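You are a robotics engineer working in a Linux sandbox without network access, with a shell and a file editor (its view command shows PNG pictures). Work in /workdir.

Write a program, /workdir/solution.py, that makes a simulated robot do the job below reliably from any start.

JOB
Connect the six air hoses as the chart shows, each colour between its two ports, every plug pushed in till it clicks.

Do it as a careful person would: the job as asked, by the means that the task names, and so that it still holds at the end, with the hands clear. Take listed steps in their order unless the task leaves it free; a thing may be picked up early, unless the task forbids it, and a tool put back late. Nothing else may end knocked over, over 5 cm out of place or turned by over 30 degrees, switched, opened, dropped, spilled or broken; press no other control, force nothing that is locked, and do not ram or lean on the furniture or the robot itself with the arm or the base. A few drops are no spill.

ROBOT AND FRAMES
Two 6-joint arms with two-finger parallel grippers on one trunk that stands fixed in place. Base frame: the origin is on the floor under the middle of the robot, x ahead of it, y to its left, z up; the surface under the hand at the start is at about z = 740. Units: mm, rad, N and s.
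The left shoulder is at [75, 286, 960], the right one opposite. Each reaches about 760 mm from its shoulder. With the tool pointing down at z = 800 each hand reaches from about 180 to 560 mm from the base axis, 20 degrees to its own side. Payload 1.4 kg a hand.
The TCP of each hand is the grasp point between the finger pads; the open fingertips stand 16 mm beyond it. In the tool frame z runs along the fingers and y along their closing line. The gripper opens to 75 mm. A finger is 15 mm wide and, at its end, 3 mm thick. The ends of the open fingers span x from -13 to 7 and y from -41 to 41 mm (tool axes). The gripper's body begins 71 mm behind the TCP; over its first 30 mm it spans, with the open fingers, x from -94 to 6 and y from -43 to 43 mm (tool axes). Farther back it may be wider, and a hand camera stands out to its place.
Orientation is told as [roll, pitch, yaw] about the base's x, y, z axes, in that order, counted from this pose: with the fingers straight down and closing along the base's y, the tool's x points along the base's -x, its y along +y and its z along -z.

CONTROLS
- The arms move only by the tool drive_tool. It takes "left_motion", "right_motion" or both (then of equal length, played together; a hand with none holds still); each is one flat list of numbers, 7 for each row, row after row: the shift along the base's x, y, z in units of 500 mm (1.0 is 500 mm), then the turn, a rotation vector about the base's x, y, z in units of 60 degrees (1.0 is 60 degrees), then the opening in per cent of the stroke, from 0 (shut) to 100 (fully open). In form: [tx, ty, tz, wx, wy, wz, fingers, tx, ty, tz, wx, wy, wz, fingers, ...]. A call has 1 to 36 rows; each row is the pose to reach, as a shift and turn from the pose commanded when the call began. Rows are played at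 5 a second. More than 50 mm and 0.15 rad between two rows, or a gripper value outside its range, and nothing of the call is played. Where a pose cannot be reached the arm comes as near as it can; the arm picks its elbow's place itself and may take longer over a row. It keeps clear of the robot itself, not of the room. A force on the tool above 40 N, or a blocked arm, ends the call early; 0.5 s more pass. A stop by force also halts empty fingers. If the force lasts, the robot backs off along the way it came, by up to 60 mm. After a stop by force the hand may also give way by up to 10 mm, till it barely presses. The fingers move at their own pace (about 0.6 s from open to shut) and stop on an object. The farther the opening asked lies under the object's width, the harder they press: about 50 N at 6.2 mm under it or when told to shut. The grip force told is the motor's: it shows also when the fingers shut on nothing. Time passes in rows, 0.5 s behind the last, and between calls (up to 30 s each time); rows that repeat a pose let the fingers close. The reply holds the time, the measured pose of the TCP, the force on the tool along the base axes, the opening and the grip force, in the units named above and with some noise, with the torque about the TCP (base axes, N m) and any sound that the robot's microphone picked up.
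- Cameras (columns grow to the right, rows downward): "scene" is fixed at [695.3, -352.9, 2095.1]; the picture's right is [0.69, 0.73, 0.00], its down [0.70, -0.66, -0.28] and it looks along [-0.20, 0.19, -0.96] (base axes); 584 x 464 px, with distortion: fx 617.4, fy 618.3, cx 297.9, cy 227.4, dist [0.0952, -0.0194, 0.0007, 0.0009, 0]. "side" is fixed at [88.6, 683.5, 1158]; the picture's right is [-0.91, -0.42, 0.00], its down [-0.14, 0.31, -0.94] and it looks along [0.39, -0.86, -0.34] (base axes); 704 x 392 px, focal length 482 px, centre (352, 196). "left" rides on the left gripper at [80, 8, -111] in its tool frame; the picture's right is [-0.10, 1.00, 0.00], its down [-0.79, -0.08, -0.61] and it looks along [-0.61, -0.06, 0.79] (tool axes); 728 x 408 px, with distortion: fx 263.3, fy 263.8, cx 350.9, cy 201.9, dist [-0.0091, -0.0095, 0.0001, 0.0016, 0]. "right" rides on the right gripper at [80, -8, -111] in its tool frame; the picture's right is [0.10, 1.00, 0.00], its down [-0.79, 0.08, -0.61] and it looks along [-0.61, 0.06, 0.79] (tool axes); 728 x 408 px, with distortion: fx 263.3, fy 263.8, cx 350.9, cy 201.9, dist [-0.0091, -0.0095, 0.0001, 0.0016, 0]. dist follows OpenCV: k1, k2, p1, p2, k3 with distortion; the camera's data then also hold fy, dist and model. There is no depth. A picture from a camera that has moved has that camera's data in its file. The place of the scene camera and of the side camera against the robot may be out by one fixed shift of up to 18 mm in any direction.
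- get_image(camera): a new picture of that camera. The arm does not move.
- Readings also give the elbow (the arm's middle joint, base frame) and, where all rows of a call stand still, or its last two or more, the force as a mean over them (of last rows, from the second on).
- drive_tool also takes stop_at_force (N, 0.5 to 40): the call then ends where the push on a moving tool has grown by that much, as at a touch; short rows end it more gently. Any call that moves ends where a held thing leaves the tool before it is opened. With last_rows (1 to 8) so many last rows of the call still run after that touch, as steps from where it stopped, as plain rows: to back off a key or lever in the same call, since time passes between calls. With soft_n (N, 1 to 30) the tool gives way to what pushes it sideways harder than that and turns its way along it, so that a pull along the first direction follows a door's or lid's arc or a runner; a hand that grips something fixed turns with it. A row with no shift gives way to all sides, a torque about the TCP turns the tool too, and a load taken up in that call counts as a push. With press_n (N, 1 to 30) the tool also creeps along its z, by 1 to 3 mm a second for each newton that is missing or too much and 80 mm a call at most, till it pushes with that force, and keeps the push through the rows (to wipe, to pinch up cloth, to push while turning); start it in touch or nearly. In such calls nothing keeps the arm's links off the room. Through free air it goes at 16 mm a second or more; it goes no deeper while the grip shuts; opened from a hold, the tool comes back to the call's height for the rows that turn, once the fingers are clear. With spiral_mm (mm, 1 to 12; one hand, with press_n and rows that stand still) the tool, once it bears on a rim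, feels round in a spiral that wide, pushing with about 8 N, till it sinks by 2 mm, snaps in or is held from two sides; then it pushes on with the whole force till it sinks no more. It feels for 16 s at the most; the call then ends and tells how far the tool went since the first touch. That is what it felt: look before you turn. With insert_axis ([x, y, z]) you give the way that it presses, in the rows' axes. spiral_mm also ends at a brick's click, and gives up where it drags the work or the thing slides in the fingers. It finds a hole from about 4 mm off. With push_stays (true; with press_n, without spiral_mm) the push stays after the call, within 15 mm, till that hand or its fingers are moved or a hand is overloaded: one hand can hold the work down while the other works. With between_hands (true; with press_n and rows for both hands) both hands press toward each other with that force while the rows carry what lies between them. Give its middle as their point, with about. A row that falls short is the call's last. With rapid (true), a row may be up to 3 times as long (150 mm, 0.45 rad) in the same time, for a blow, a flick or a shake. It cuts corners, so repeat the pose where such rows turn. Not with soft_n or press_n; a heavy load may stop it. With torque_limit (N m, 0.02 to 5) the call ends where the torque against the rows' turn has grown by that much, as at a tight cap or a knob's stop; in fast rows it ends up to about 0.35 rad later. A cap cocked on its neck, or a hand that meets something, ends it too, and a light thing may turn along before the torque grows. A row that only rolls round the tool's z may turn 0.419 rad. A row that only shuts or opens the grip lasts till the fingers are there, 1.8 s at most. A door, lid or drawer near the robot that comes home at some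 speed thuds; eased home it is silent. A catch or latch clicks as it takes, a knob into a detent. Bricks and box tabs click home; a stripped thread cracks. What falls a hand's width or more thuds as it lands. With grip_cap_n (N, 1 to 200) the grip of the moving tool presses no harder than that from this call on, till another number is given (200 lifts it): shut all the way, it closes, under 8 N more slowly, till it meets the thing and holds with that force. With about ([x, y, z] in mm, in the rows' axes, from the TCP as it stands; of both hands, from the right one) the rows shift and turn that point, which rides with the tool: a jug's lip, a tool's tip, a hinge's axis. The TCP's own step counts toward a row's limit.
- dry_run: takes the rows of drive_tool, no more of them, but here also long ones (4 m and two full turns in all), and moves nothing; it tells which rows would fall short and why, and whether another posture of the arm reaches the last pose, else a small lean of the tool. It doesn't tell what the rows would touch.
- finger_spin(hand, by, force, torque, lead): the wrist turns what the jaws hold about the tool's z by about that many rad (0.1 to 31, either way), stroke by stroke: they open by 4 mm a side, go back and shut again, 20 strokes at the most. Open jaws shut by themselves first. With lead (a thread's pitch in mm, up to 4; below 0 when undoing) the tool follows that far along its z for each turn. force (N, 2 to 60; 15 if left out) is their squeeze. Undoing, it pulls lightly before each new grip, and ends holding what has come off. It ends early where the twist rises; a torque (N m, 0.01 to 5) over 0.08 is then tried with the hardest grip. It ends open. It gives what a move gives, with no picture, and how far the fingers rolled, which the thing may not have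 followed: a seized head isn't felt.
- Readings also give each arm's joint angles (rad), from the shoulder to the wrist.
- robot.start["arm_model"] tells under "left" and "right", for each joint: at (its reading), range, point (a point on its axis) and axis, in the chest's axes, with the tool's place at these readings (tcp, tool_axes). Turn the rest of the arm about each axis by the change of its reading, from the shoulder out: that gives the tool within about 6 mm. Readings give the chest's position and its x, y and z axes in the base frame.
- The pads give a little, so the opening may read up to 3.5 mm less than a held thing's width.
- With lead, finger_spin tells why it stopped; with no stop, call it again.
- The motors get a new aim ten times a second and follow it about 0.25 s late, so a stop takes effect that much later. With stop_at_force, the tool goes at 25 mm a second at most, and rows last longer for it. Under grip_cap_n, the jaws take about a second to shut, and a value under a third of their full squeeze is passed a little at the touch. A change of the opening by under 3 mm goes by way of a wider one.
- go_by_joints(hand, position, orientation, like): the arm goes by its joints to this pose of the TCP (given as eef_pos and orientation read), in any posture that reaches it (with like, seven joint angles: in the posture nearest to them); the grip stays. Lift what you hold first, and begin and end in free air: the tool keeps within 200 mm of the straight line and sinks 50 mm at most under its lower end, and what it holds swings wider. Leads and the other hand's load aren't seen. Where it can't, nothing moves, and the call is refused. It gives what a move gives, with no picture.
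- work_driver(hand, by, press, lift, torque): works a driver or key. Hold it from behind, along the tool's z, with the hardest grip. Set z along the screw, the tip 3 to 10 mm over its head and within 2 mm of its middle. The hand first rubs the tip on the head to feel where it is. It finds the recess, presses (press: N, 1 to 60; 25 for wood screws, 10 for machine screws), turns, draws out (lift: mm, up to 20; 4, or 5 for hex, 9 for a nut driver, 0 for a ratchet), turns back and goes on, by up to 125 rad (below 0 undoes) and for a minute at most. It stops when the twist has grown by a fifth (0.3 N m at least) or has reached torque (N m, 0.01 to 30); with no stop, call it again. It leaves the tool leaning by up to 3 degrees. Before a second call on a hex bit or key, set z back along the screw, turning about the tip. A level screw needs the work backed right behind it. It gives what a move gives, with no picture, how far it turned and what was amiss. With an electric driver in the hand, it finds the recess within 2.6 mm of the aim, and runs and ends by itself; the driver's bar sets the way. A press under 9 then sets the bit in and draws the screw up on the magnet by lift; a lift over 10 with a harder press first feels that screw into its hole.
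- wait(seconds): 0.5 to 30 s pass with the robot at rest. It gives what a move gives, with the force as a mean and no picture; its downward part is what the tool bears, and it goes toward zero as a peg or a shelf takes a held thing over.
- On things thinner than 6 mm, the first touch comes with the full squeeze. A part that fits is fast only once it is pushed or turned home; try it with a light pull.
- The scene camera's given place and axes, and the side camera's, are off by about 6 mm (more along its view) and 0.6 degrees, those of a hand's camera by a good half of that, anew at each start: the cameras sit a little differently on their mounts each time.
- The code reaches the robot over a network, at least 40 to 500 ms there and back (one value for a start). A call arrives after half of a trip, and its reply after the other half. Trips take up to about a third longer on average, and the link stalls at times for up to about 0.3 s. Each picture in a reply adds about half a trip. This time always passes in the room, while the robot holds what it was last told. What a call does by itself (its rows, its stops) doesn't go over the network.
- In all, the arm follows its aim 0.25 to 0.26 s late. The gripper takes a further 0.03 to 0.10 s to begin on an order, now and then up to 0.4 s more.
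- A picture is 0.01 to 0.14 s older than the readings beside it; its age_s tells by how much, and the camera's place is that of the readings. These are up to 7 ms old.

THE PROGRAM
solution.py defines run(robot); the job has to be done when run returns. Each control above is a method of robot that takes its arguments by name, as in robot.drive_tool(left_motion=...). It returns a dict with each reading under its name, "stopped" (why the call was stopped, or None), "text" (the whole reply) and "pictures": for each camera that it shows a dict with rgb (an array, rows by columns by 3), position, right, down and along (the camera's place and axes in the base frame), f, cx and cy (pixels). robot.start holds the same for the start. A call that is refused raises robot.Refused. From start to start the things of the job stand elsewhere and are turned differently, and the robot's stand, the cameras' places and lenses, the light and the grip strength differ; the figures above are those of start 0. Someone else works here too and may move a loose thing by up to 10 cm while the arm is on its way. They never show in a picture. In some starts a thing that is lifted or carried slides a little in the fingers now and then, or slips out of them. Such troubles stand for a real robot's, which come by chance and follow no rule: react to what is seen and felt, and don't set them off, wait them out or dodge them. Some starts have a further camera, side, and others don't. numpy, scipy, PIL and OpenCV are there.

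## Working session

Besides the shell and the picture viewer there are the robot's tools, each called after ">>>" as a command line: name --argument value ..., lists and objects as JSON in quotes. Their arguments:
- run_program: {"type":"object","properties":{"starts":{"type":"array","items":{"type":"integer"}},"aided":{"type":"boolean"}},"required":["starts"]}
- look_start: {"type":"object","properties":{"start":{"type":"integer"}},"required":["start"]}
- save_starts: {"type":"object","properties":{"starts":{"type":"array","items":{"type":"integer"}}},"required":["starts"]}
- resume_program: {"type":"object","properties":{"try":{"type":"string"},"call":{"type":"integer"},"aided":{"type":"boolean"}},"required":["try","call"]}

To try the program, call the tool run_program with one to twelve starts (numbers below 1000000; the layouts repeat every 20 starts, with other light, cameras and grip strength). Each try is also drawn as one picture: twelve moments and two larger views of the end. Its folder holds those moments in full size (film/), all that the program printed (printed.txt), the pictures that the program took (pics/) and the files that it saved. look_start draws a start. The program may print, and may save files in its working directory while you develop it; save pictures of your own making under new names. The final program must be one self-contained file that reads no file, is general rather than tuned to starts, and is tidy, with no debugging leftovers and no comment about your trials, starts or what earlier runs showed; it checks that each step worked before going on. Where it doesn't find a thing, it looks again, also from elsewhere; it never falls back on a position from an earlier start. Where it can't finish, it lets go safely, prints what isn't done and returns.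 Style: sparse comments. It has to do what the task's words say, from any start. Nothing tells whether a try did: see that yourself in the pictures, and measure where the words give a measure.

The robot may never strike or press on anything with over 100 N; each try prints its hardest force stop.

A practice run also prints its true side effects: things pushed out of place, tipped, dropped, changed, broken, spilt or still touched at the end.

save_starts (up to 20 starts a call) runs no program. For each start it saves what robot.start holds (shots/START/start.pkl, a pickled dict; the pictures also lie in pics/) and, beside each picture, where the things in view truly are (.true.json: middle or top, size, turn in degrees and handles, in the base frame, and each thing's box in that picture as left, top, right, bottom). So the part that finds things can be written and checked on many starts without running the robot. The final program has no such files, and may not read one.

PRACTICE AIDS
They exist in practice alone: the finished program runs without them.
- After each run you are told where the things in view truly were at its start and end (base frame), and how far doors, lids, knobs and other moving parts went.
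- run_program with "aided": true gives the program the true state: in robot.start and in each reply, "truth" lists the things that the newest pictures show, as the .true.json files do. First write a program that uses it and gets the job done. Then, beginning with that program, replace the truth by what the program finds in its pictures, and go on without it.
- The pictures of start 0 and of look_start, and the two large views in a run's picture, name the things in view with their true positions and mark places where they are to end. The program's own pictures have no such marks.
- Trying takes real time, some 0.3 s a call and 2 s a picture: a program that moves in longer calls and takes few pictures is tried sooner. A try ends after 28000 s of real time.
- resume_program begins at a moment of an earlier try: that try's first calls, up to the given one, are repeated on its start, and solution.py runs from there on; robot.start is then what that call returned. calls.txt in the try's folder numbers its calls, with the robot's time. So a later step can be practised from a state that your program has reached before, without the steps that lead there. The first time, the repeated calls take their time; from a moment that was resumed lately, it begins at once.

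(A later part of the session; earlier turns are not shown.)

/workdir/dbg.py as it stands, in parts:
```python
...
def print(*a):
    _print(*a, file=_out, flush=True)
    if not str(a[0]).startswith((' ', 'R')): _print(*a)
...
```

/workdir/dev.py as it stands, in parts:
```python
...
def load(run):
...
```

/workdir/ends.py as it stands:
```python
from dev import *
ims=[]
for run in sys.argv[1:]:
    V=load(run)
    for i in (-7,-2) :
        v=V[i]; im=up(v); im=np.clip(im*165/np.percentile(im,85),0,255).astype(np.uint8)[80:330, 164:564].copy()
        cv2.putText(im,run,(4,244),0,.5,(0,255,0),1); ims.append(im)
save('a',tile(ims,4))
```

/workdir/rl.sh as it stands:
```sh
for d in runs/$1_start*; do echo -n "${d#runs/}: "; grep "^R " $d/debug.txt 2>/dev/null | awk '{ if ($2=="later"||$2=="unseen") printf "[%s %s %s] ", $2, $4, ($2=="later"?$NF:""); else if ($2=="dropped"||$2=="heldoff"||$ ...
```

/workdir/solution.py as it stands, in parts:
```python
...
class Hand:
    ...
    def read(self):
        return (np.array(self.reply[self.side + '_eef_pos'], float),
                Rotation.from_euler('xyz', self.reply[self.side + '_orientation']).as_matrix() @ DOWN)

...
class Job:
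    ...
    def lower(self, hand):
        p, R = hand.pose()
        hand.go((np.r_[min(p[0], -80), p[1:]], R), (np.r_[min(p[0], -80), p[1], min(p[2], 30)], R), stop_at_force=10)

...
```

```bash
cd /workdir; cat src/c_trace.py src/e_plan.py
```

```text
HOSE, STEP = 350., 5.


def hose_match(views, colour, points, yaws):
    """How well each point shows a thin hose of this colour, or another that may hide it; at most 1."""
    side = 6 * heading(yaws + np.pi / 2)
    match, weight = .12, .3
    for view in views:
        uv = view.project([points, points + side, points - side])
        core, *flanks = view.sample(uv, view.maps[colour])
        hidden = view.sample(uv[0], view.maps['not ' + colour]) * (1 - core)
        sight = view.sample(uv[0], view.free) * view.inside(uv[0])
        match, weight = match + sight * (core + .45 * hidden - .5 * np.minimum(*flanks)), weight + sight
    return match / weight


def trace(views, plug, length):
    """Beam search along the plug's hose; per step the places (x, y, z, yaw), their costs and parents."""
    bends, rises = (a.ravel() for a in np.meshgrid(np.radians([0, -8, 8, -18, 18, -32, 32]), [0, -1.8, 1.8]))
    effort = 2.2 * bends ** 2 + .04 * abs(rises)
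    beam, cost, lately = np.r_[plug.at(-TAIL), plug.pose[3] + np.pi][None], np.zeros(1), np.zeros(1)
    steps = [(beam, cost, None)]
    for _ in range(int(length / STEP)):
        parent = np.repeat(np.arange(len(beam)), len(bends))
        yaw = (beam[:, 3:] + bends).ravel()
        points = beam[parent, :3] + STEP * heading(yaw)
        points[:, 2] = np.clip((beam[:, 2:3] + rises).ravel(), 3, 75)
        miss = 1 - hose_match(views, plug.colour, points, yaw)
        total, lately = (cost[:, None] + effort).ravel() + miss + 3 * (points[:, 0] > -2), .75 * lately[parent] + miss
        order = np.argsort(total + 3 * lately)
        cells = np.round(np.c_[points[order] / [2.5, 2.5, 3.6], yaw[order] / .25]).astype(int) @ [1, 500, 250000, 25000000]
        keep = order[np.sort(np.unique(cells, return_index=True)[1])[:520]]
        keep = keep[np.argsort(total[keep])]
        beam, cost, lately = np.c_[points[keep], yaw[keep]], total[keep], lately[keep]
        steps.append((beam, cost, parent[keep]))
    return steps


def course(steps, index=0):
    """The places along one traced way, from the plug on."""
    places = []
    for beam, _, parent in steps[::-1]:
        places.append(beam[index])
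        index = None if parent is None else parent[index]
    return np.array(places[::-1])


def link_cost(steps, other):
    """Mean cost of the best traced way that ends in the other plug, with its step and place in the beam."""
    best = (np.inf, 0, 0)
    for k in range(int(.9 * HOSE / STEP), len(steps)):
        beam, cost, _ = steps[k]
        miss = np.linalg.norm((beam[:, :3] - other.at(-TAIL)) * [1, 1, .5], axis=1) / STEP
        total = (cost + 2.2 * miss + 4 * (1 - np.cos(beam[:, 3] - other.pose[3]))) / k + ((k * STEP - HOSE) / 70) ** 2
        best = min(best, (total.min(), k, total.argmin()))
    return best


PITCH, RISE, SIGHT_X = 28., 15.7, -300.
CORNER = np.array([6., 0, 15.5])
BLADE_Z, BLADE_FRONT, BLADE_THICK = [-56, -48, -15, 16], [-94, -58, -32, -9], [25, 23, 8.5, 3]


def mesh(*axes):
    return np.stack(np.meshgrid(*axes, indexing='ij'), -1)


def blade_points(opening):
    """Points in the tool frame that fill the open fingers and the gap between them."""
    points = []
    for z in (14.5, 10, 5, 0, -6, -12, -18, -25, -32, -39):
        for x in np.arange(6, np.interp(z, BLADE_Z, BLADE_FRONT) - 1, -5):
            points += [(x, side * y, z) for side in (1, -1)
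                       for y in np.arange(opening / 2 + np.interp(z, BLADE_Z, BLADE_THICK) - .5, 1, -2.5)]
    return np.array(points)


def hull_points(opening):
    """Points on the outside of the fingers, the gripper's body and its camera (tool frame)."""
    z = np.linspace(16, -56, 19)
    half = opening / 2 + np.interp(z, BLADE_Z, BLADE_THICK)
    points = [np.c_[np.interp(z, BLADE_Z, BLADE_FRONT), side * half * share, z] for side in (1, -1) for share in (1, .5)]
    points += [np.c_[np.full(19, 7), side * half, z] for side in (1, -1)]
    points += [mesh(np.linspace(-94, 6, 6), np.linspace(-45, 45, 7), [-71]), mesh([60, 82, 104], [-30, 0, 30], [-88])]
    return np.vstack([part.reshape(-1, 3) for part in points])


BLADES = {opening: blade_points(opening) for opening in (18, 21, 24)}
HULLS = {opening: hull_points(opening) for opening in (0, 18, 21, 24)}


def intrusion(points, filled):
    """How deep the points come into the table, the rack or the plugs in its ports."""
    x, y, z = np.moveaxis(points, -1, 0)
    top = np.where(abs(y) < 115, 99, np.where(abs(abs(y) - 300) < 25, 120, 0))
    depth = [-z - 1, np.minimum.reduce([x + 8, 332 - abs(y), 8 - z]), np.minimum.reduce([x + 3, 328 - abs(y), 77 - z]),
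             np.minimum(x - 6, top - z)]
    stub = np.interp(x, [-66, -43, -37], [0, 2, 8])
    depth += [np.minimum(stub, RADIUS + 1.5 - np.hypot(y - PORTS[port], z - HOLE_Z)) for port in filled]
    return np.maximum(np.max(depth, (0, -1)), 0)


def rest_pose(port, x, y):
    """How the loose end of a hose in this port settles when let go at (x, y): the bow springs open."""
    way = np.sign(PORTS[PARTNER[port]] - PORTS[port])
    aside = np.maximum((y - PORTS[port]) * way, np.interp(-x, [25, 42, 62, 90, 130, 170], [50, 88, 113, 128, 148, 160]))
    yaw = way * np.radians(.2 * aside - .36 * x - 20)
    return np.stack(np.broadcast_arrays(x, PORTS[port] + way * aside, RADIUS, yaw, 0), -1)


def landing(plug, port):
    """Where the other end of a loose hose is drawn to when this plug goes into the port."""
    way = np.sign(PORTS[PARTNER[port]] - PORTS[port])
    x, y, _ = plug.p + 60 * way * heading(plug.pose[3] + np.pi / 2)
    return rest_pose(port, min(-25, x * np.clip(.3 + .0045 * way * (y - PORTS[port]), .3, 1)), y)


def nearness(poses, points, reach):
    """For plugs at the poses, how near each point is to where the fingers would take them; at most 1."""
    grip = (poses[..., :3] - 8 * heading(poses[..., 3]))[..., None, :2]
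    return np.exp(-(np.linalg.norm(grip - points[:, :2], axis=-1) / reach) ** 2)


def hindrance(poses, line):
    """How much the line's hose, once connected, is in the way of plugs at the poses. It is stiff near its ports."""
    a, b = PORTS[line[1]], PORTS[line[2]]
    middle, size = np.array([-36, (a + b) / 2]), np.array([195 - .36 * abs(a - b), abs(a - b) / 2])
    bow = np.vstack([[-15, a], middle + size * heading(np.linspace(.5, 1.5, 31) * np.pi)[:, :2], [-15, b]])
    enclosed = np.linalg.norm((poses[..., :2] - middle) / size, axis=-1) < 1
    return (nearness(poses, bow, 26) * np.interp(bow[:, 0], [-110, -50], [2.5, 8])).max(-1) + enclosed


class Scene:
    """Pictures of one moment, and the loose plugs in them with their hoses."""

    def __init__(self, views, filled, colours=COLOURS):
        self.views, self.filled, self.traces, self.ways = views, set(filled), {}, {}
        self.seated = {port: seated(port) for port in filled}
        found = [plug for plug in find_plugs(views, colours)
                 if plug.score > .42 and self.is_loose(plug) and self.traced(plug)[12][1][0] < 9]
        self.plugs = [plug for plug in found if plug.score > .6 or not any(
            self.lies_on(plug, other) and (other.score > plug.score or not self.lies_on(other, plug)) for other in found)]

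    def lies_on(self, plug, other):
        """Whether what looks like a plug is only a piece of the other plug or of its hose."""
        way = self.way(other)[:24]
        along = abs(np.cos(way[:, 3] - plug.pose[3])) > .85
        return plug.colour == other.colour and (along & (np.linalg.norm(way[:, :3] - plug.p, axis=1) < 8)).any()

    def is_loose(self, plug):
        return all(np.linalg.norm(plug.p - other.p) > 13 for other in self.seated.values())

    def traced(self, plug):
        if plug not in self.traces:
            self.traces[plug] = trace(self.views, plug, 1.1 * HOSE)
        return self.traces[plug]

    def way(self, plug):
        """Places (x, y, z, yaw) along the plug's hose, from the plug on."""
        if plug not in self.ways:
            self.ways[plug] = course(self.traced(plug)[:int(.95 * HOSE / STEP)])
        return self.ways[plug]

    def is_left(self, plug):
        """Whether the plug is the left one of its hose, laid as a plain U that opens to the rack."""
        others = [other for other in self.plugs if other.colour == plug.colour and other is not plug]
        links = [self.link(plug, other) for other in others] + [(.6, self.way(plug)[:int(.8 * HOSE / STEP)])]
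        doubt, way = min(links, key=lambda link: link[0])
        if others and doubt == .6 and way[:, 0].min() < SIGHT_X:
            other = min(others, key=lambda other: np.linalg.norm(other.p - plug.p))
            return np.cross(other.p - plug.p, plug.axis + other.axis)[2] > 0
        return way[-1, 3] > way[0, 3]

    def link(self, plug, other):
        """The doubt that both plugs are on one hose, traced from either end, and its way from the first."""
        (cost, step, index), back = link_cost(self.traced(plug), other), link_cost(self.traced(other), plug)
        way = (course(self.traced(plug)[:step + 1], index) if cost < back[0] else
               course(self.traced(other)[:back[1] + 1], back[2])[::-1] + [0, 0, 0, np.pi])
        return min(cost, back[0]) + max(0, .55 - min(plug.score, other.score)), way

    def mate(self, port, before, alone=False):
        """The loose end of the hose in this port and how doubtful it is; plugs that lie as before are less likely."""
        plug = self.seated[port]
        loose = [other for other in self.plugs if other.colour == plug.colour]
        ends = loose + [other for other in self.seated.values() if other.colour == plug.colour and other is not plug]
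        doubts = np.array([self.link(other, plug)[0] for other in loose] + [np.inf])
        if len(ends) == 3 and loose:
            rest = np.array([min(self.link(*(end for end in ends if end is not other))[0], .8) for other in loose])
            doubts[:-1] += rest - rest.min()
        doubts[:-1] += [.12 * any(np.linalg.norm(other.p - old.p) < 3.5 for old in before) for other in loose]
        clear = [k for k, other in enumerate(loose) if alone and other.score > .68]
        if len(clear) == 1:
            doubts[np.arange(len(doubts)) != clear[0]] = np.inf
        elif doubts.min() > .4:
            end = course(self.traced(plug)[:int(HOSE / STEP) + 1])[-1]
            guess = np.r_[end[:2] + TAIL * heading(end[3])[:2], max(end[2], RADIUS), end[3], 0]
            loose.append(fit_plug(self.views, plug.colour, guess, [9, 9, 4, .3, .15]))
            if self.is_loose(loose[-1]) and all(np.linalg.norm(loose[-1].p - other.p) > 8 for other in loose[:-1]):
                doubts[-1] = self.link(loose[-1], plug)[0] + .1
        if np.isinf(doubts.min()):
            return np.inf, None
        other = loose[doubts.argmin()]
        if doubts.min() < .6 or other not in self.plugs:
            self.ways[other] = self.link(other, plug)[1]
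        return doubts.min(), other

    def clutter(self, points, plug, length):
        """For each point, how surely a hose or plug is there, apart from this plug and a length of its hose."""
        shape, points = points.shape[:-1], points.reshape(-1, 3)
        own = np.vstack([plug.at(np.array([NOSE, BODY])), self.way(plug)[:int(length / STEP), :3]])
        seen, least = np.zeros((len(COLOURS), len(points))), np.ones((len(COLOURS), len(points)))
        for view in self.views:
            scale = view.K[0, 0] / max((plug.p - view.p) @ view.R[:, 2], 100)
            line = np.round(np.clip(view.project(own), -1e4, 1e4)).astype(np.int32)
            mask = np.zeros(view.free.shape, np.uint8)
            cv2.polylines(mask, [line], False, 1, int(scale * 7 + 2))
            cv2.polylines(mask, [line[1:3]], False, 1, int(scale * 15 + 2))
            uv = view.project(points)
            sight = view.sample(uv, view.free) * view.inside(uv)
            clear = sight * (1 - view.sample(uv, mask.astype(np.float32)))
            ground_x = view.p[0] + (points[:, 0] - view.p[0]) * view.p[2] / np.maximum(view.p[2] - points[:, 2], 1)
            for k, colour in enumerate(COLOURS):
                value = view.sample(uv, view.maps[colour])
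                valid = clear if colour in (plug.colour, 'black') else sight
                least[k] = np.minimum(least[k], np.maximum(value, 1 - valid))
                seen[k] = np.maximum(seen[k], value * valid * ((ground_x < -9) | (colour == 'red')))
        return np.clip(np.minimum(seen, least).max(0) * 2 - .6, 0, 1).reshape(shape)

    def cover(self, plug, part, along, aside):
        """A map round the part of what lies or hangs higher than it."""
        column = mesh(along, aside, np.arange(RADIUS + 7, 58 - min(part.p[2], 30), 4))
        return self.clutter(part.p + column @ rot(-part.pose[3] * EZ), plug, max(150, part.behind + 20)).max(2)

    def way_out(self, plug, grasp):
        """The level shift that draws the gripped part out from under other hoses and off the rack."""
        part, along, aside = grasp.part, np.arange(-87, 49, 3.), np.arange(-60, 61, 3.)
        cover = cv2.blur(self.cover(plug, part, along, aside), (9, 19))[9:-9, 4:-4].ravel()
        shifts = mesh(along - 18, aside, [0])[9:-9, 4:-4].reshape(-1, 3)
        costs = 45 * cover + np.linalg.norm(shifts + (18 if part.score else 45) * EX, axis=1) / 14
        shifts = shifts @ rot(-part.pose[3] * EZ)
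        x = grasp.p[0] + shifts[:, 0]
        costs += (x + 75).clip(0) / 2 + (-210 - x).clip(0) / 10 + (-shifts @ grasp.entry).clip(0) / 150
        return shifts[costs.argmin()]

    def entries(self, plug, part, port):
        """Places beside a part where shut fingers can come down, as level offsets, and their costs."""
        along, aside = np.arange(-57, 49, 3.), np.arange(-45, 46, 3.)
        cover = self.cover(plug, part, along, aside)
        cover = .6 * cv2.blur(cover, (5, 7)) + .4 * cv2.blur(cover, (7, 9))
        offsets = mesh(along + 3, aside, [0])[4:-4:2, 3:-3:2].reshape(-1, 3)
        costs = 22 * cover[4:-4:2, 3:-3:2].ravel() + np.linalg.norm(offsets, axis=1) / 14 + offsets[:, 0].clip(0) / 40
        offsets = offsets @ rot(-part.pose[3] * EZ)
        return offsets, costs + (offsets[:, 1] * np.sign(part.p[1] - PORTS[port])).clip(0) / 40

    def rated(self, plug, port, grasps):
        """The grasps with the best entry and the cost of each, cheapest first."""
        points = [grasp.p + BLADES[grasp.opening] @ grasp.R.T for grasp in grasps]
        cells, index = np.unique(np.round(np.vstack(points) / 1.5), axis=0, return_inverse=True)
        own = max(150, grasps[-1].part.behind + 20)
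        met = np.split(self.clutter(cells * 1.5, plug, own)[index.ravel()], np.cumsum([len(p) for p in points]))
        entries = {part: self.entries(plug, part, port) for part in {grasp.part for grasp in grasps}}
        for grasp, hits, places in zip(grasps, met, points):
            firmness = (np.interp(places[:, 2] - grasp.part.p[2], [8, 20], [1, .03])
                        + np.interp(places[:, 0], [-95, -50], [0, .15]))
            grasp.met = (hits * firmness).sum()
            grasp.hit = intrusion(grasp.p + np.vstack([HULLS[grasp.opening], HULLS[0]]) @ grasp.R.T, self.filled)
            offsets, costs = entries[grasp.part]
            best = np.argsort(costs)[:30]
            hulls = grasp.p + RISE * EZ + offsets[best, None] + HULLS[0] @ grasp.R.T
            costs = costs[best] + 4 * intrusion(hulls, self.filled)
            grasp.entry = offsets[best[costs.argmin()]]
            grasp.way_in = costs.min()  # dbg
            grasp.cost += grasp.met + 7 * grasp.hit + costs.min()
        return sorted(grasps, key=lambda grasp: grasp.cost)

    def plug_grasps(self, plug, port):
        """Grasps with which the plug can be pushed home."""
        return self.rated(plug, port, [
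            Grasp(plug, along, pitch, roll, opening, aside, .3 * (along < -10) + .6 * (pitch > PITCH) + abs(roll) / 12 + extra)
            for along in (-10, -13) for pitch in (PITCH, 34) for roll in (0, -14, 14)
            for opening, aside, extra in ((24, 0, 0), (18, 0, .4), (21, 3, .8), (21, -3, .8))])

    def holds(self, plug, port):
        """Grasps on the plug or on its hose with which it can be laid elsewhere."""
        way = self.way(plug)
        parts = [(plug, along, max(0, .5 - plug.score) * 30) for along in (-10, -2)]
        for k in range(4, min(36, len(way) - 2), 2):
            chord = way[k - 2] - way[k + 2]
            part = Plug(plug.colour, [*way[k, :3], np.arctan2(chord[1], chord[0]), 0], 0., TAIL + k * STEP)
            parts.append((part, -7, 1 + k / 6 + 4 * abs(np.sin(chord[3])) + max(0, part.p[2] - 22) / 2))
        return self.rated(plug, port, [Grasp(part, along, pitch, 0, 21, 0, cost + (pitch > 12) * .5, turned)
                                       for part, along, cost in parts for pitch in (12, PITCH) for turned in (False, True)])

    def spots(self, plug, port, behind, used):
        """Poses for laying the plug down in the clear before its port, held so far behind it; best first."""
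        low, high = np.sort([PORTS[port], plug.p[1]]) + [-100, 100]
        corner = np.array([-250, low - 60])
        cover = self.clutter(mesh(np.arange(-250, 0, 4), np.arange(low - 60, high + 60, 4), np.arange(3, 56, 4)), plug, 250)
        cover = np.maximum(cover[..., :5].max(2), .5 * cover.max(2))
        xs, ys = np.arange(-170, -62, 12), np.arange(low, high, 12)
        if PARTNER[port] in self.filled:
            spots = rest_pose(PARTNER[port], xs[:, None], ys).reshape(-1, 5)
        else:
            spots = mesh(xs, ys, [RADIUS], np.radians(np.arange(-90, 91, 30)), [0]).reshape(-1, 5)
        room = mesh(np.arange(-40 - behind, 33, 4), np.arange(-18, 19, 4), [0]).reshape(-1, 3)
        places = spots[:, None, :2] + (room @ rot(-spots[:, 3:4] * EZ))[..., :2]
        covered = ndimage.map_coordinates(cover, np.moveaxis((places - corner) / 4, 2, 0), order=1)
        costs = (40 * np.average(covered, 1, np.interp(room[:, 0], [-50, -25], [.4, 1])) + 1.5 * abs(spots[:, 3])
                 + np.hypot(spots[:, 0] + 105, spots[:, 1] - PORTS[port]) / 60
                 + np.linalg.norm(spots[:, :2] - plug.p[:2], axis=1) / 160 + self.hindered(spots))
        for spot in used:
            costs += 4 * np.exp(-(np.linalg.norm(spots[:, :2] - spot[:2], axis=1) / 35) ** 2)
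        return spots[np.argsort(costs)]

    def hindered(self, poses):
        return sum(hindrance(poses, line) for line in CHART if self.filled >= set(line[1:]))


class Grasp:
    """The tool's pose on a plug or a piece of hose: where along it the fingertips come, and how the tool leans."""

    def __init__(self, part, along, pitch, roll, opening, aside, cost, turned=False):
        self.along, self.pitch, self.roll, self.opening, self.aside = along, pitch, roll, opening, aside
        self.cost, self.turned = cost, turned
        self.entry = self.exit = np.zeros(3)
        self.put_on(part)

    def put_on(self, part):
        self.part = part
        frame = rot(part.pose[3] * EZ) @ rot(-part.pose[4] * EY) @ rot(np.pi * self.turned * EZ)
        self.R = frame @ attitude(self.pitch, 0, self.roll)
        corner = part.p + frame @ rot(np.radians(self.roll) * EX) @ [self.along, self.aside, -6.2]
        lowest = corner[2] - abs(self.R[2, 1]) * (self.opening / 2 + 1.5)
        self.p = corner - self.R @ CORNER - self.R[:, 2] * max(0, .3 - lowest)

    def laying(self, plug, spot):
        """The tool's pose that brings the plug, held so, to the spot."""
        turn = rot((spot[3] - plug.pose[3]) * EZ)
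        place = spot[:2] + (turn @ (self.part.p - plug.p))[:2]
        part = Plug(plug.colour, [*place, RADIUS + 1.5, self.part.pose[3] + spot[3] - plug.pose[3], 0])
        laid = Grasp(part, self.along, self.pitch, 0, self.opening, 0, 0, self.turned)
        return laid.p, laid.R
```

```bash
cd /workdir; cat src/*.py dbg.py > solution.py; python -c "import ast;ast.parse(open('solution.py').read())"; python - <<'E'
import cv2, numpy as np, json, os
ims=[]
for s in range(1040,1064):
    p=f'shots/{s}/pics/000_scene'
    T=json.load(open(p+'.true.json'))
    things=T['things'] if isinstance(T,dict) else T
    c=[t for t in things if 'chart' in t['name'].lower()]
    im=cv2.imread(p+'.png')
    if s==1040: print([t['name'] for t in things], c[:1])
    if c:
        b=[int(v) for v in c[0]['box']]
        im=im[max(b[1],0):b[3],max(b[0],0):b[2]]
    ims.append(cv2.resize(im,(260,200),interpolation=cv2.INTER_CUBIC))
cv2.imwrite('v/a.png',np.vstack([np.hstack(ims[i:i+6]) for i in range(0,24,6)]))
E
```

```text
['red air hose', 'red hose plug', 'red hose plug', 'blue air hose', 'blue hose plug', 'blue hose plug', 'black air hose', 'black hose plug', 'black hose plug', 'blue air hose', 'blue hose plug', 'blue hose plug', 'black air hose', 'black hose plug', 'black hose plug', 'yellow air hose'] []
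```

View /workdir/v/a.png

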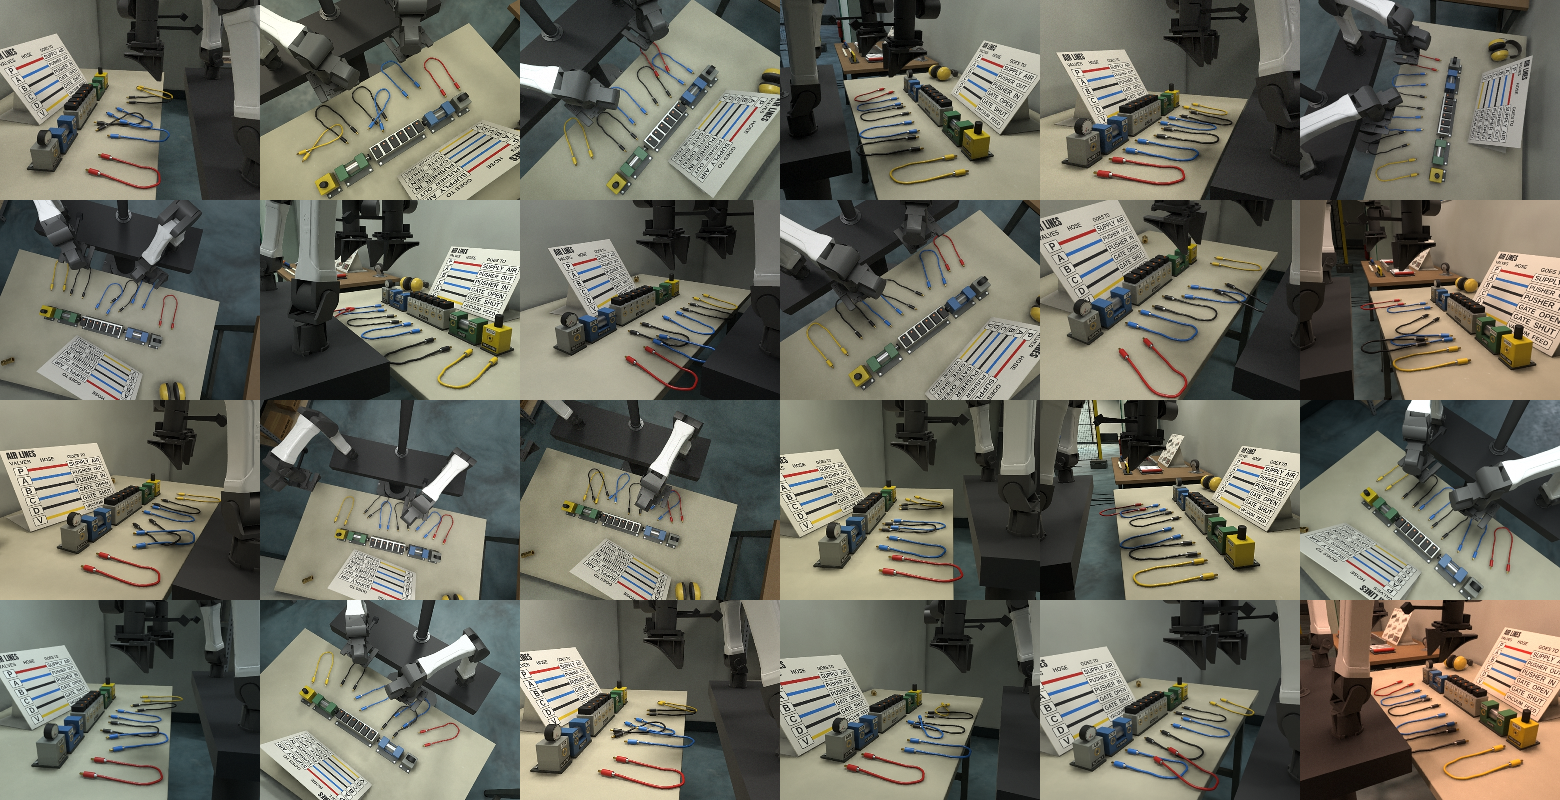

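>>> run_program --starts '[86,106,96,97,99,116,117,119,120,138]'

```text
start 86: the program ran to its end; ended at 495 s after 383 calls; force stops 0; side effects: none; picture: runs/025_start86/film.png
truly, at the start (base frame, mm): red air hose middle [367.0, 385.0, 744.0]; red hose plug middle [476.0, 356.0, 747.0], turned -87.0 degrees; red hose plug middle [472.0, 426.0, 747.0], turned -87.0 degrees; blue air hose middle [293.0, 224.0, 744.0]; blue hose plug middle [393.0, 173.0, 747.0], turned -99.0 degrees; blue hose plug middle [403.0, 242.0, 747.0], turned -99.0 degrees; black air hose middle [341.0, 137.0, 744.0]; black hose plug middle [416.0, 65.0, 747.0], turned -126.0 degrees; black hose plug middle [457.0, 122.0, 747.0], turned -126.0 degrees; blue air hose middle [381.0, 48.0, 746.0]; blue hose plug middle [490.0, 54.0, 747.0], turned -103.0 degrees; blue hose plug middle [474.0, -14.0, 747.0], turned -103.0 degrees; black air hose middle [325.0, -145.0, 744.0]; black hose plug middle [431.0, -110.0, 747.0], turned -90.0 degrees; black hose plug middle [432.0, -180.0, 747.0], turned -90.0 degrees; yellow air hose middle [320.0, -279.0, 744.0]
truly, at the end (base frame, mm): red air hose middle [439.0, 245.0, 774.0]; red hose plug middle [534.0, 140.0, 785.0], turned -91.0 degrees; red hose plug middle [534.0, 350.0, 785.0], turned -89.0 degrees; blue air hose middle [435.0, 194.0, 771.0]; blue hose plug middle [534.0, 104.0, 785.0], turned -91.0 degrees; blue hose plug middle [534.0, 285.0, 785.0], turned -89.0 degrees; black air hose middle [434.0, 124.0, 767.0]; black hose plug middle [534.0, 68.0, 785.0], turned -90.0 degrees; black hose plug middle [534.0, 205.0, 785.0], turned -90.0 degrees; blue air hose middle [440.0, -74.0, 773.0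]; blue hose plug middle [534.0, 32.0, 785.0], turned -89.0 degrees; blue hose plug middle [534.0, -184.0, 785.0], turned -92.0 degrees; black air hose middle [429.0, -56.0, 770.0]; black hose plug middle [534.0, -4.0, 785.0], turned -90.0 degrees; black hose plug middle [534.0, -105.0, 785.0], turned -90.0 degrees; yellow air hose middle [439.0, -144.0, 777.0]

start 106: the program ran to its end; ended at 537 s after 386 calls; force stops 0; side effects: none; picture: runs/025_start106/film.png
truly, at the start (base frame, mm): red air hose middle [367.0, 385.0, 744.0]; red hose plug middle [476.0, 356.0, 747.0], turned -87.0 degrees; red hose plug middle [472.0, 426.0, 747.0], turned -87.0 degrees; blue air hose middle [293.0, 224.0, 744.0]; blue hose plug middle [393.0, 173.0, 747.0], turned -99.0 degrees; blue hose plug middle [403.0, 242.0, 747.0], turned -99.0 degrees; black air hose middle [341.0, 137.0, 744.0]; black hose plug middle [416.0, 65.0, 747.0], turned -126.0 degrees; black hose plug middle [457.0, 122.0, 747.0], turned -126.0 degrees; blue air hose middle [381.0, 48.0, 746.0]; blue hose plug middle [490.0, 54.0, 747.0], turned -103.0 degrees; blue hose plug middle [474.0, -14.0, 747.0], turned -103.0 degrees; black air hose middle [325.0, -145.0, 744.0]; black hose plug middle [431.0, -110.0, 747.0], turned -90.0 degrees; black hose plug middle [432.0, -180.0, 747.0], turned -90.0 degrees; yellow air hose middle [320.0, -279.0, 744.0]
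truly, at the end (base frame, mm): red air hose middle [439.0, 244.0, 775.0]; red hose plug middle [534.0, 140.0, 785.0], turned -91.0 degrees; red hose plug middle [534.0, 349.0, 785.0], turned -88.0 degrees; blue air hose middle [436.0, 195.0, 768.0]; blue hose plug middle [534.0, 104.0, 785.0], turned -91.0 degrees; blue hose plug middle [534.0, 285.0, 785.0], turned -89.0 degrees; black air hose middle [433.0, 124.0, 767.0]; black hose plug middle [534.0, 68.0, 785.0], turned -90.0 degrees; black hose plug middle [534.0, 205.0, 785.0], turned -89.0 degrees; blue air hose middle [441.0, -75.0, 772.0]; blue hose plug middle [534.0, 32.0, 785.0], turned -88.0 degrees; blue hose plug middle [534.0, -185.0, 785.0], turned -91.0 degrees; black air hose middle [430.0, -57.0, 768.0]; black hose plug middle [534.0, -4.0, 785.0], turned -90.0 degrees; black hose plug middle [534.0, -105.0, 785.0], turned -90.0 degrees; yellow air hose middle [439.0, -145.0, 775.0]

start 96: the program ran to its end; ended at 566 s after 444 calls; force stops 0; side effects: none; picture: runs/025_start96/film.png
truly, at the start (base frame, mm): red air hose middle [266.0, 159.0, 743.0]; red hose plug middle [376.0, 141.0, 747.0], turned -81.0 degrees; red hose plug middle [365.0, 210.0, 747.0], turned -81.0 degrees; blue air hose middle [346.0, 116.0, 745.0]; blue hose plug middle [459.0, 110.0, 747.0], turned -75.0 degrees; blue hose plug middle [439.0, 177.0, 747.0], turned -75.0 degrees; black air hose middle [377.0, 10.0, 744.0]; black hose plug middle [488.0, -2.0, 747.0], turned -78.0 degrees; black hose plug middle [474.0, 67.0, 747.0], turned -78.0 degrees; blue air hose middle [336.0, -154.0, 744.0]; blue hose plug middle [433.0, -96.0, 747.0], turned -77.0 degrees; blue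 hose plug middle [448.0, -164.0, 747.0], turned -77.0 degrees; black air hose middle [360.0, -241.0, 744.0]; black hose plug middle [470.0, -217.0, 747.0], turned -96.0 degrees; black hose plug middle [463.0, -286.0, 747.0], turned -96.0 degrees; yellow air hose middle [360.0, -360.0, 744.0]
truly, at the end (base frame, mm): red air hose middle [439.0, 146.0, 773.0]; red hose plug middle [534.0, 41.0, 784.0], turned -91.0 degrees; red hose plug middle [534.0, 250.0, 785.0], turned -89.0 degrees; blue air hose middle [436.0, 95.0, 766.0]; blue hose plug middle [534.0, 4.0, 785.0], turned -91.0 degrees; blue hose plug middle [534.0, 185.0, 785.0], turned -89.0 degrees; black air hose middle [431.0, 36.0, 767.0]; black hose plug middle [534.0, -32.0, 785.0], turned -90.0 degrees; black hose plug middle [534.0, 105.0, 785.0], turned -89.0 degrees; blue air hose middle [440.0, -177.0, 773.0]; blue hose plug middle [534.0, -69.0, 785.0], turned -87.0 degrees; blue hose plug middle [534.0, -285.0, 785.0], turned -91.0 degrees; black air hose middle [430.0, -157.0, 766.0]; black hose plug middle [534.0, -105.0, 785.0], turned -88.0 degrees; black hose plug middle [534.0, -205.0, 785.0], turned -90.0 degrees; yellow air hose middle [439.0, -245.0, 774.0]

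start 97: the program ran to its end; ended at 513 s after 380 calls; force stops 0; side effects: none; picture: runs/025_start97/film.png
truly, at the start (base frame, mm): red air hose middle [280.0, 291.0, 744.0]; red hose plug middle [391.0, 308.0, 747.0], turned -63.0 degrees; red hose plug middle [360.0, 370.0, 747.0], turned -64.0 degrees; blue air hose middle [317.0, 171.0, 744.0]; blue hose plug middle [429.0, 167.0, 747.0], turned -74.0 degrees; blue hose plug middle [410.0, 234.0, 747.0], turned -74.0 degrees; black air hose middle [320.0, 61.0, 744.0]; black hose plug middle [421.0, 13.0, 747.0], turned -97.0 degrees; black hose plug middle [430.0, 82.0, 747.0], turned -97.0 degrees; blue air hose middle [293.0, -49.0, 744.0]; blue hose plug middle [402.0, -23.0, 747.0], turned -95.0 degrees; blue hose plug middle [396.0, -93.0, 747.0], turned -95.0 degrees; black air hose middle [296.0, -160.0, 744.0]; black hose plug middle [403.0, -125.0, 747.0], turned -90.0 degrees; black hose plug middle [403.0, -195.0, 747.0], turned -90.0 degrees; yellow air hose middle [316.0, -313.0, 744.0]
truly, at the end (base frame, mm): red air hose middle [389.0, 195.0, 776.0]; red hose plug middle [484.0, 90.0, 785.0], turned -91.0 degrees; red hose plug middle [484.0, 300.0, 785.0], turned -89.0 degrees; blue air hose middle [385.0, 145.0, 772.0]; blue hose plug middle [484.0, 54.0, 785.0], turned -91.0 degrees; blue hose plug middle [484.0, 235.0, 785.0], turned -89.0 degrees; black air hose middle [382.0, 87.0, 767.0]; black hose plug middle [484.0, 18.0, 785.0], turned -90.0 degrees; black hose plug middle [484.0, 155.0, 785.0], turned -90.0 degrees; blue air hose middle [390.0, -126.0, 772.0]; blue hose plug middle [484.0, -19.0, 785.0], turned -88.0 degrees; blue hose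 plug middle [484.0, -234.0, 785.0], turned -92.0 degrees; black air hose middle [380.0, -104.0, 765.0]; black hose plug middle [484.0, -54.0, 785.0], turned -90.0 degrees; black hose plug middle [484.0, -155.0, 785.0], turned -90.0 degrees; yellow air hose middle [389.0, -194.0, 773.0]

start 99: the program ran to its end; ended at 486 s after 381 calls; force stops 0; side effects: none; picture: runs/025_start99/film.png
truly, at the start (base frame, mm): red air hose middle [300.0, 368.0, 744.0]; red hose plug middle [360.0, 274.0, 747.0], turned -130.0 degrees; red hose plug middle [405.0, 328.0, 747.0], turned -130.0 degrees; blue air hose middle [270.0, 188.0, 744.0]; blue hose plug middle [359.0, 120.0, 747.0], turned -109.0 degrees; blue hose plug middle [382.0, 186.0, 747.0], turned -110.0 degrees; black air hose middle [346.0, 158.0, 747.0]; black hose plug middle [444.0, 102.0, 747.0], turned -95.0 degrees; black hose plug middle [450.0, 172.0, 747.0], turned -95.0 degrees; blue air hose middle [314.0, -16.0, 744.0]; blue hose plug middle [424.0, -38.0, 747.0], turned -120.0 degrees; blue hose plug middle [390.0, -99.0, 747.0], turned -119.0 degrees; black air hose middle [256.0, -199.0, 744.0]; black hose plug middle [355.0, -146.0, 747.0], turned -80.0 degrees; black hose plug middle [367.0, -215.0, 747.0], turned -80.0 degrees; yellow air hose middle [329.0, -362.0, 744.0]
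truly, at the end (base frame, mm): red air hose middle [389.0, 195.0, 775.0]; red hose plug middle [484.0, 90.0, 785.0], turned -91.0 degrees; red hose plug middle [484.0, 300.0, 785.0], turned -89.0 degrees; blue air hose middle [385.0, 144.0, 769.0]; blue hose plug middle [484.0, 54.0, 785.0], turned -90.0 degrees; blue hose plug middle [484.0, 234.0, 785.0], turned -88.0 degrees; black air hose middle [384.0, 98.0, 771.0]; black hose plug middle [484.0, 18.0, 785.0], turned -91.0 degrees; black hose plug middle [484.0, 155.0, 785.0], turned -90.0 degrees; blue air hose middle [391.0, -125.0, 770.0]; blue hose plug middle [484.0, -18.0, 785.0], turned -89.0 degrees; blue hose plug middle [484.0, -234.0, 785.0], turned -91.0 degrees; black air hose middle [380.0, -106.0, 767.0]; black hose plug middle [484.0, -54.0, 785.0], turned -90.0 degrees; black hose plug middle [484.0, -155.0, 785.0], turned -90.0 degrees; yellow air hose middle [389.0, -194.0, 775.0]

start 116: the program ran to its end; ended at 544 s after 403 calls; force stops 0; side effects: none; picture: runs/025_start116/film.png
truly, at the start (base frame, mm): red air hose middle [266.0, 159.0, 743.0]; red hose plug middle [376.0, 141.0, 747.0], turned -81.0 degrees; red hose plug middle [365.0, 210.0, 747.0], turned -81.0 degrees; blue air hose middle [346.0, 116.0, 745.0]; blue hose plug middle [459.0, 110.0, 747.0], turned -75.0 degrees; blue hose plug middle [439.0, 177.0, 747.0], turned -75.0 degrees; black air hose middle [377.0, 10.0, 744.0]; black hose plug middle [488.0, -2.0, 747.0], turned -78.0 degrees; black hose plug middle [474.0, 67.0, 747.0], turned -78.0 degrees; blue air hose middle [336.0, -154.0, 744.0]; blue hose plug middle [433.0, -96.0, 747.0], turned -77.0 degrees; blue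 hose plug middle [448.0, -164.0, 747.0], turned -77.0 degrees; black air hose middle [360.0, -241.0, 744.0]; black hose plug middle [470.0, -217.0, 747.0], turned -96.0 degrees; black hose plug middle [463.0, -286.0, 747.0], turned -96.0 degrees; yellow air hose middle [360.0, -360.0, 744.0]
truly, at the end (base frame, mm): red air hose middle [439.0, 145.0, 777.0]; red hose plug middle [534.0, 40.0, 785.0], turned -91.0 degrees; red hose plug middle [534.0, 250.0, 785.0], turned -89.0 degrees; blue air hose middle [435.0, 95.0, 771.0]; blue hose plug middle [534.0, 4.0, 785.0], turned -90.0 degrees; blue hose plug middle [534.0, 185.0, 785.0], turned -90.0 degrees; black air hose middle [431.0, 37.0, 772.0]; black hose plug middle [534.0, -32.0, 785.0], turned -91.0 degrees; black hose plug middle [533.0, 105.0, 785.0], turned -89.0 degrees; blue air hose middle [440.0, -177.0, 774.0]; blue hose plug middle [534.0, -69.0, 785.0], turned -87.0 degrees; blue hose plug middle [534.0, -285.0, 785.0], turned -91.0 degrees; black air hose middle [430.0, -158.0, 767.0]; black hose plug middle [534.0, -105.0, 785.0], turned -88.0 degrees; black hose plug middle [534.0, -205.0, 785.0], turned -90.0 degrees; yellow air hose middle [439.0, -245.0, 776.0]

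start 117: the program ran to its end; ended at 506 s after 393 calls; force stops 0; side effects: none; picture: runs/025_start117/film.png
truly, at the start (base frame, mm): red air hose middle [280.0, 291.0, 744.0]; red hose plug middle [391.0, 308.0, 747.0], turned -63.0 degrees; red hose plug middle [360.0, 370.0, 747.0], turned -64.0 degrees; blue air hose middle [317.0, 171.0, 744.0]; blue hose plug middle [429.0, 167.0, 747.0], turned -74.0 degrees; blue hose plug middle [410.0, 234.0, 747.0], turned -74.0 degrees; black air hose middle [320.0, 61.0, 744.0]; black hose plug middle [421.0, 13.0, 747.0], turned -97.0 degrees; black hose plug middle [430.0, 82.0, 747.0], turned -97.0 degrees; blue air hose middle [293.0, -49.0, 744.0]; blue hose plug middle [402.0, -23.0, 747.0], turned -95.0 degrees; blue hose plug middle [396.0, -93.0, 747.0], turned -95.0 degrees; black air hose middle [296.0, -160.0, 744.0]; black hose plug middle [403.0, -125.0, 747.0], turned -90.0 degrees; black hose plug middle [403.0, -195.0, 747.0], turned -90.0 degrees; yellow air hose middle [316.0, -313.0, 744.0]
truly, at the end (base frame, mm): red air hose middle [389.0, 196.0, 776.0]; red hose plug middle [484.0, 90.0, 785.0], turned -91.0 degrees; red hose plug middle [484.0, 300.0, 785.0], turned -89.0 degrees; blue air hose middle [385.0, 146.0, 772.0]; blue hose plug middle [484.0, 54.0, 785.0], turned -91.0 degrees; blue hose plug middle [484.0, 235.0, 785.0], turned -89.0 degrees; black air hose middle [382.0, 87.0, 768.0]; black hose plug middle [484.0, 18.0, 785.0], turned -91.0 degrees; black hose plug middle [484.0, 155.0, 785.0], turned -90.0 degrees; blue air hose middle [390.0, -125.0, 773.0]; blue hose plug middle [484.0, -19.0, 785.0], turned -88.0 degrees; blue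 hose plug middle [484.0, -234.0, 785.0], turned -92.0 degrees; black air hose middle [380.0, -104.0, 767.0]; black hose plug middle [484.0, -54.0, 785.0], turned -90.0 degrees; black hose plug middle [484.0, -155.0, 785.0], turned -90.0 degrees; yellow air hose middle [389.0, -195.0, 774.0]

start 119: the program ran to its end; ended at 527 s after 406 calls; force stops 0; side effects: none; picture: runs/025_start119/film.png
truly, at the start (base frame, mm): red air hose middle [300.0, 368.0, 744.0]; red hose plug middle [360.0, 274.0, 747.0], turned -130.0 degrees; red hose plug middle [405.0, 328.0, 747.0], turned -130.0 degrees; blue air hose middle [270.0, 188.0, 744.0]; blue hose plug middle [359.0, 120.0, 747.0], turned -109.0 degrees; blue hose plug middle [382.0, 186.0, 747.0], turned -110.0 degrees; black air hose middle [346.0, 158.0, 747.0]; black hose plug middle [444.0, 102.0, 747.0], turned -95.0 degrees; black hose plug middle [450.0, 172.0, 747.0], turned -95.0 degrees; blue air hose middle [314.0, -16.0, 744.0]; blue hose plug middle [424.0, -38.0, 747.0], turned -120.0 degrees; blue hose plug middle [390.0, -99.0, 747.0], turned -119.0 degrees; black air hose middle [256.0, -199.0, 744.0]; black hose plug middle [355.0, -146.0, 747.0], turned -80.0 degrees; black hose plug middle [367.0, -215.0, 747.0], turned -80.0 degrees; yellow air hose middle [329.0, -362.0, 744.0]
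truly, at the end (base frame, mm): red air hose middle [389.0, 196.0, 775.0]; red hose plug middle [484.0, 90.0, 785.0], turned -92.0 degrees; red hose plug middle [484.0, 300.0, 785.0], turned -89.0 degrees; blue air hose middle [385.0, 145.0, 770.0]; blue hose plug middle [484.0, 54.0, 785.0], turned -91.0 degrees; blue hose plug middle [484.0, 234.0, 785.0], turned -88.0 degrees; black air hose middle [384.0, 97.0, 771.0]; black hose plug middle [484.0, 18.0, 785.0], turned -91.0 degrees; black hose plug middle [484.0, 155.0, 785.0], turned -89.0 degrees; blue air hose middle [391.0, -125.0, 772.0]; blue hose plug middle [484.0, -18.0, 785.0], turned -89.0 degrees; blue hose plug middle [484.0, -234.0, 785.0], turned -92.0 degrees; black air hose middle [380.0, -106.0, 769.0]; black hose plug middle [484.0, -54.0, 785.0], turned -90.0 degrees; black hose plug middle [484.0, -155.0, 785.0], turned -90.0 degrees; yellow air hose middle [389.0, -194.0, 776.0]

start 120: the program ran to its end; ended at 855 s after 575 calls; force stops 1, the hardest at 40 N; side effects: none; picture: runs/025_start120/film.png
truly, at the start (base frame, mm): red air hose middle [322.0, 211.0, 744.0]; red hose plug middle [418.0, 152.0, 747.0], turned -104.0 degrees; red hose plug middle [434.0, 220.0, 747.0], turned -104.0 degrees; blue air hose middle [301.0, 8.0, 745.0]; blue hose plug middle [398.0, -40.0, 759.0], turned -95.0 degrees; blue hose plug middle [415.0, 42.0, 747.0], turned -89.0 degrees; black air hose middle [391.0, -68.0, 749.0]; black hose plug middle [484.0, -34.0, 749.0], turned 96.0 degrees; black hose plug middle [471.0, -1.0, 747.0], turned 141.0 degrees; blue air hose middle [359.0, -74.0, 747.0]; blue hose plug middle [463.0, -109.0, 747.0], turned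 -127.0 degrees; blue hose plug middle [432.0, -156.0, 747.0], turned -120.0 degrees; black air hose middle [293.0, -281.0, 744.0]; black hose plug middle [393.0, -232.0, 747.0], turned -80.0 degrees; black hose plug middle [402.0, -285.0, 747.0], turned -75.0 degrees; yellow air hose middle [282.0, -355.0, 745.0]
truly, at the end (base frame, mm): red air hose middle [439.0, 95.0, 773.0]; red hose plug middle [534.0, -10.0, 785.0], turned -91.0 degrees; red hose plug middle [534.0, 200.0, 785.0], turned -89.0 degrees; blue air hose middle [436.0, 44.0, 769.0]; blue hose plug middle [533.0, -46.0, 784.0], turned -91.0 degrees; blue hose plug middle [534.0, 134.0, 785.0], turned -88.0 degrees; black air hose middle [453.0, -53.0, 771.0]; black hose plug middle [534.0, 54.0, 785.0], turned 92.0 degrees; black hose plug middle [534.0, -82.0, 785.0], turned 92.0 degrees; blue air hose middle [443.0, -211.0, 773.0]; blue hose plug middle [533.0, -118.0, 784.0], turned -91.0 degrees; blue hose plug middle [532.0, -334.0, 785.0], turned -93.0 degrees; black air hose middle [428.0, -207.0, 775.0]; black hose plug middle [534.0, -154.0, 785.0], turned -89.0 degrees; black hose plug middle [534.0, -255.0, 785.0], turned -89.0 degrees; yellow air hose middle [445.0, -286.0, 770.0]

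start 138: the program ran to its end; ended at 656 s after 393 calls; force stops 0; side effects: none; picture: runs/025_start138/film.png
truly, at the start (base frame, mm): red air hose middle [347.0, 375.0, 744.0]; red hose plug middle [450.0, 332.0, 747.0], turned -94.0 degrees; red hose plug middle [455.0, 402.0, 747.0], turned -94.0 degrees; blue air hose middle [334.0, 182.0, 745.0]; blue hose plug middle [446.0, 188.0, 748.0], turned -69.0 degrees; blue hose plug middle [415.0, 266.0, 747.0], turned -61.0 degrees; black air hose middle [369.0, 120.0, 746.0]; black hose plug middle [470.0, 71.0, 747.0], turned -98.0 degrees; black hose plug middle [479.0, 145.0, 747.0], turned -96.0 degrees; blue air hose middle [373.0, -4.0, 744.0]; blue hose plug middle [484.0, 11.0, 747.0], turned -101.0 degrees; blue hose plug middle [472.0, -58.0, 747.0], turned -101.0 degrees; black air hose middle [311.0, -159.0, 744.0]; black hose plug middle [391.0, -80.0, 747.0], turned -64.0 degrees; black hose plug middle [422.0, -143.0, 747.0], turned -64.0 degrees; yellow air hose middle [283.0, -274.0, 744.0]
truly, at the end (base frame, mm): red air hose middle [439.0, 245.0, 773.0]; red hose plug middle [534.0, 140.0, 785.0], turned -91.0 degrees; red hose plug middle [534.0, 350.0, 785.0], turned -89.0 degrees; blue air hose middle [435.0, 196.0, 768.0]; blue hose plug middle [533.0, 105.0, 785.0], turned -92.0 degrees; blue hose plug middle [534.0, 285.0, 785.0], turned -89.0 degrees; black air hose middle [431.0, 136.0, 768.0]; black hose plug middle [534.0, 68.0, 785.0], turned -91.0 degrees; black hose plug middle [534.0, 205.0, 784.0], turned -89.0 degrees; blue air hose middle [441.0, -76.0, 770.0]; blue hose plug middle [533.0, 31.0, 785.0], turned -87.0 degrees; blue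 hose plug middle [534.0, -185.0, 785.0], turned -91.0 degrees; black air hose middle [430.0, -57.0, 767.0]; black hose plug middle [534.0, -4.0, 785.0], turned -90.0 degrees; black hose plug middle [534.0, -105.0, 785.0], turned -90.0 degrees; yellow air hose middle [439.0, -144.0, 774.0]
```

```bash
cd /workdir; bash rl.sh 025; grep '^R' runs/025_start120/debug.txt; python ends.py 025_start120
```

```text
025_start106: OPEN:0.0 C:0.2 IN:0.0 B:0.0 SHUT:-0.0 D:0.2 OUT:0.0 A:3.7 P:0.0 AIR:3.1 V:0.0 FEED:0.0 
025_start116: IN:0.0 B:0.0 SHUT:-0.0 mv-D:10.6@196 D:-0.0 OPEN:0.3 C:1.5 OUT:0.0 A:8.2 V:0.0 FEED:2.3 P:0.3 AIR:0.1 
025_start117: OUT:0.0 A:0.0 IN:1.8 B:0.0 C:0.1 OPEN:1.9 P:0.0 AIR:0.0 D:-0.0 SHUT:1.3 V:0.0 FEED:1.5 
025_start119: C:0.0 OPEN:0.0 SHUT:0.0 D:0.0 IN:0.0 B:0.0 OUT:0.4 A:0.2 P:0.0 AIR:1.1 V:0.0 FEED:5.8 
025_start120: SHUT:0.0 D:0.0 OPEN:1.0 C:0.0 mv-OUT:6.0@270 OUT:0.0 mv-A:12.8@350 A:6.1 FEED:0.0 V:9.4?@458 mv-V:11.8@496 V:2.6 IN:2.7 mv-B:15.3?@612 mv-B:21.7?@644 B:1.2?@678 B:8.2 P:0.1 AIR:2.3 
025_start138: OUT:0.0 A:0.8 B:0.0 IN:0.0 C:0.0 OPEN:0.0 P:0.0 AIR:0.4 SHUT:0.9 D:3.6 V:0.0 FEED:0.2 
025_start86: OPEN:0.0 C:0.0 IN:0.0 B:0.0 SHUT:0.0 D:0.0 V:0.0 FEED:-0.0 A:0.8 OUT:0.1 P:0.0 AIR:0.6 
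025_start96: IN:0.0 B:0.0 SHUT:-0.0 mv-D:11.4@182 D:0.4 OPEN:0.2 C:1.3 OUT:0.0 A:4.1 P:0.0!@371 AIR:0.7 mv-P:6.7@442 P:1.4 V:0.0 FEED:0.8 
025_start97: OUT:0.0 A:0.0 IN:2.2 B:0.0 C:0.2 OPEN:4.0 P:0.0 AIR:0.1 D:0.1 SHUT:1.1 V:0.0 FEED:3.1 
025_start99: C:0.0 OPEN:0.0 SHUT:0.0 D:0.8 IN:0.0 B:0.3 OUT:0.3 A:0.3 P:0.0 AIR:1.1 V:0.0 FEED:2.6 
R SHUT r cost 0.0 connect  in t=96 
R D r cost 0.0 connect  in t=135 
R OPEN r cost 1.0 connect  in t=178 
R C r cost 0.0 connect  in t=218 
R OUT l cost 6.0 move   t=270 
R OUT l cost 0.0 connect  in t=311 
R A r cost 12.8 move   t=350 
R A r cost 6.1 connect  in t=394 
R FEED r cost 0.0 connect  in t=436 
R V r cost 9.4 connect MISSED FAILED t=458 
R V r cost 11.8 move   t=496 
R V r cost 2.6 connect  in t=536 
R IN r cost 2.7 connect  in t=581 
R B l cost 15.3 move MISSED  t=612 
R B r cost 21.7 move MISSED  t=644 
R B r cost 1.2 connect MISSED FAILED t=678 
R B r cost 8.2 connect  in t=752 
R P l cost 0.1 connect  in t=794 
R AIR l cost 2.3 connect  in t=836 
```

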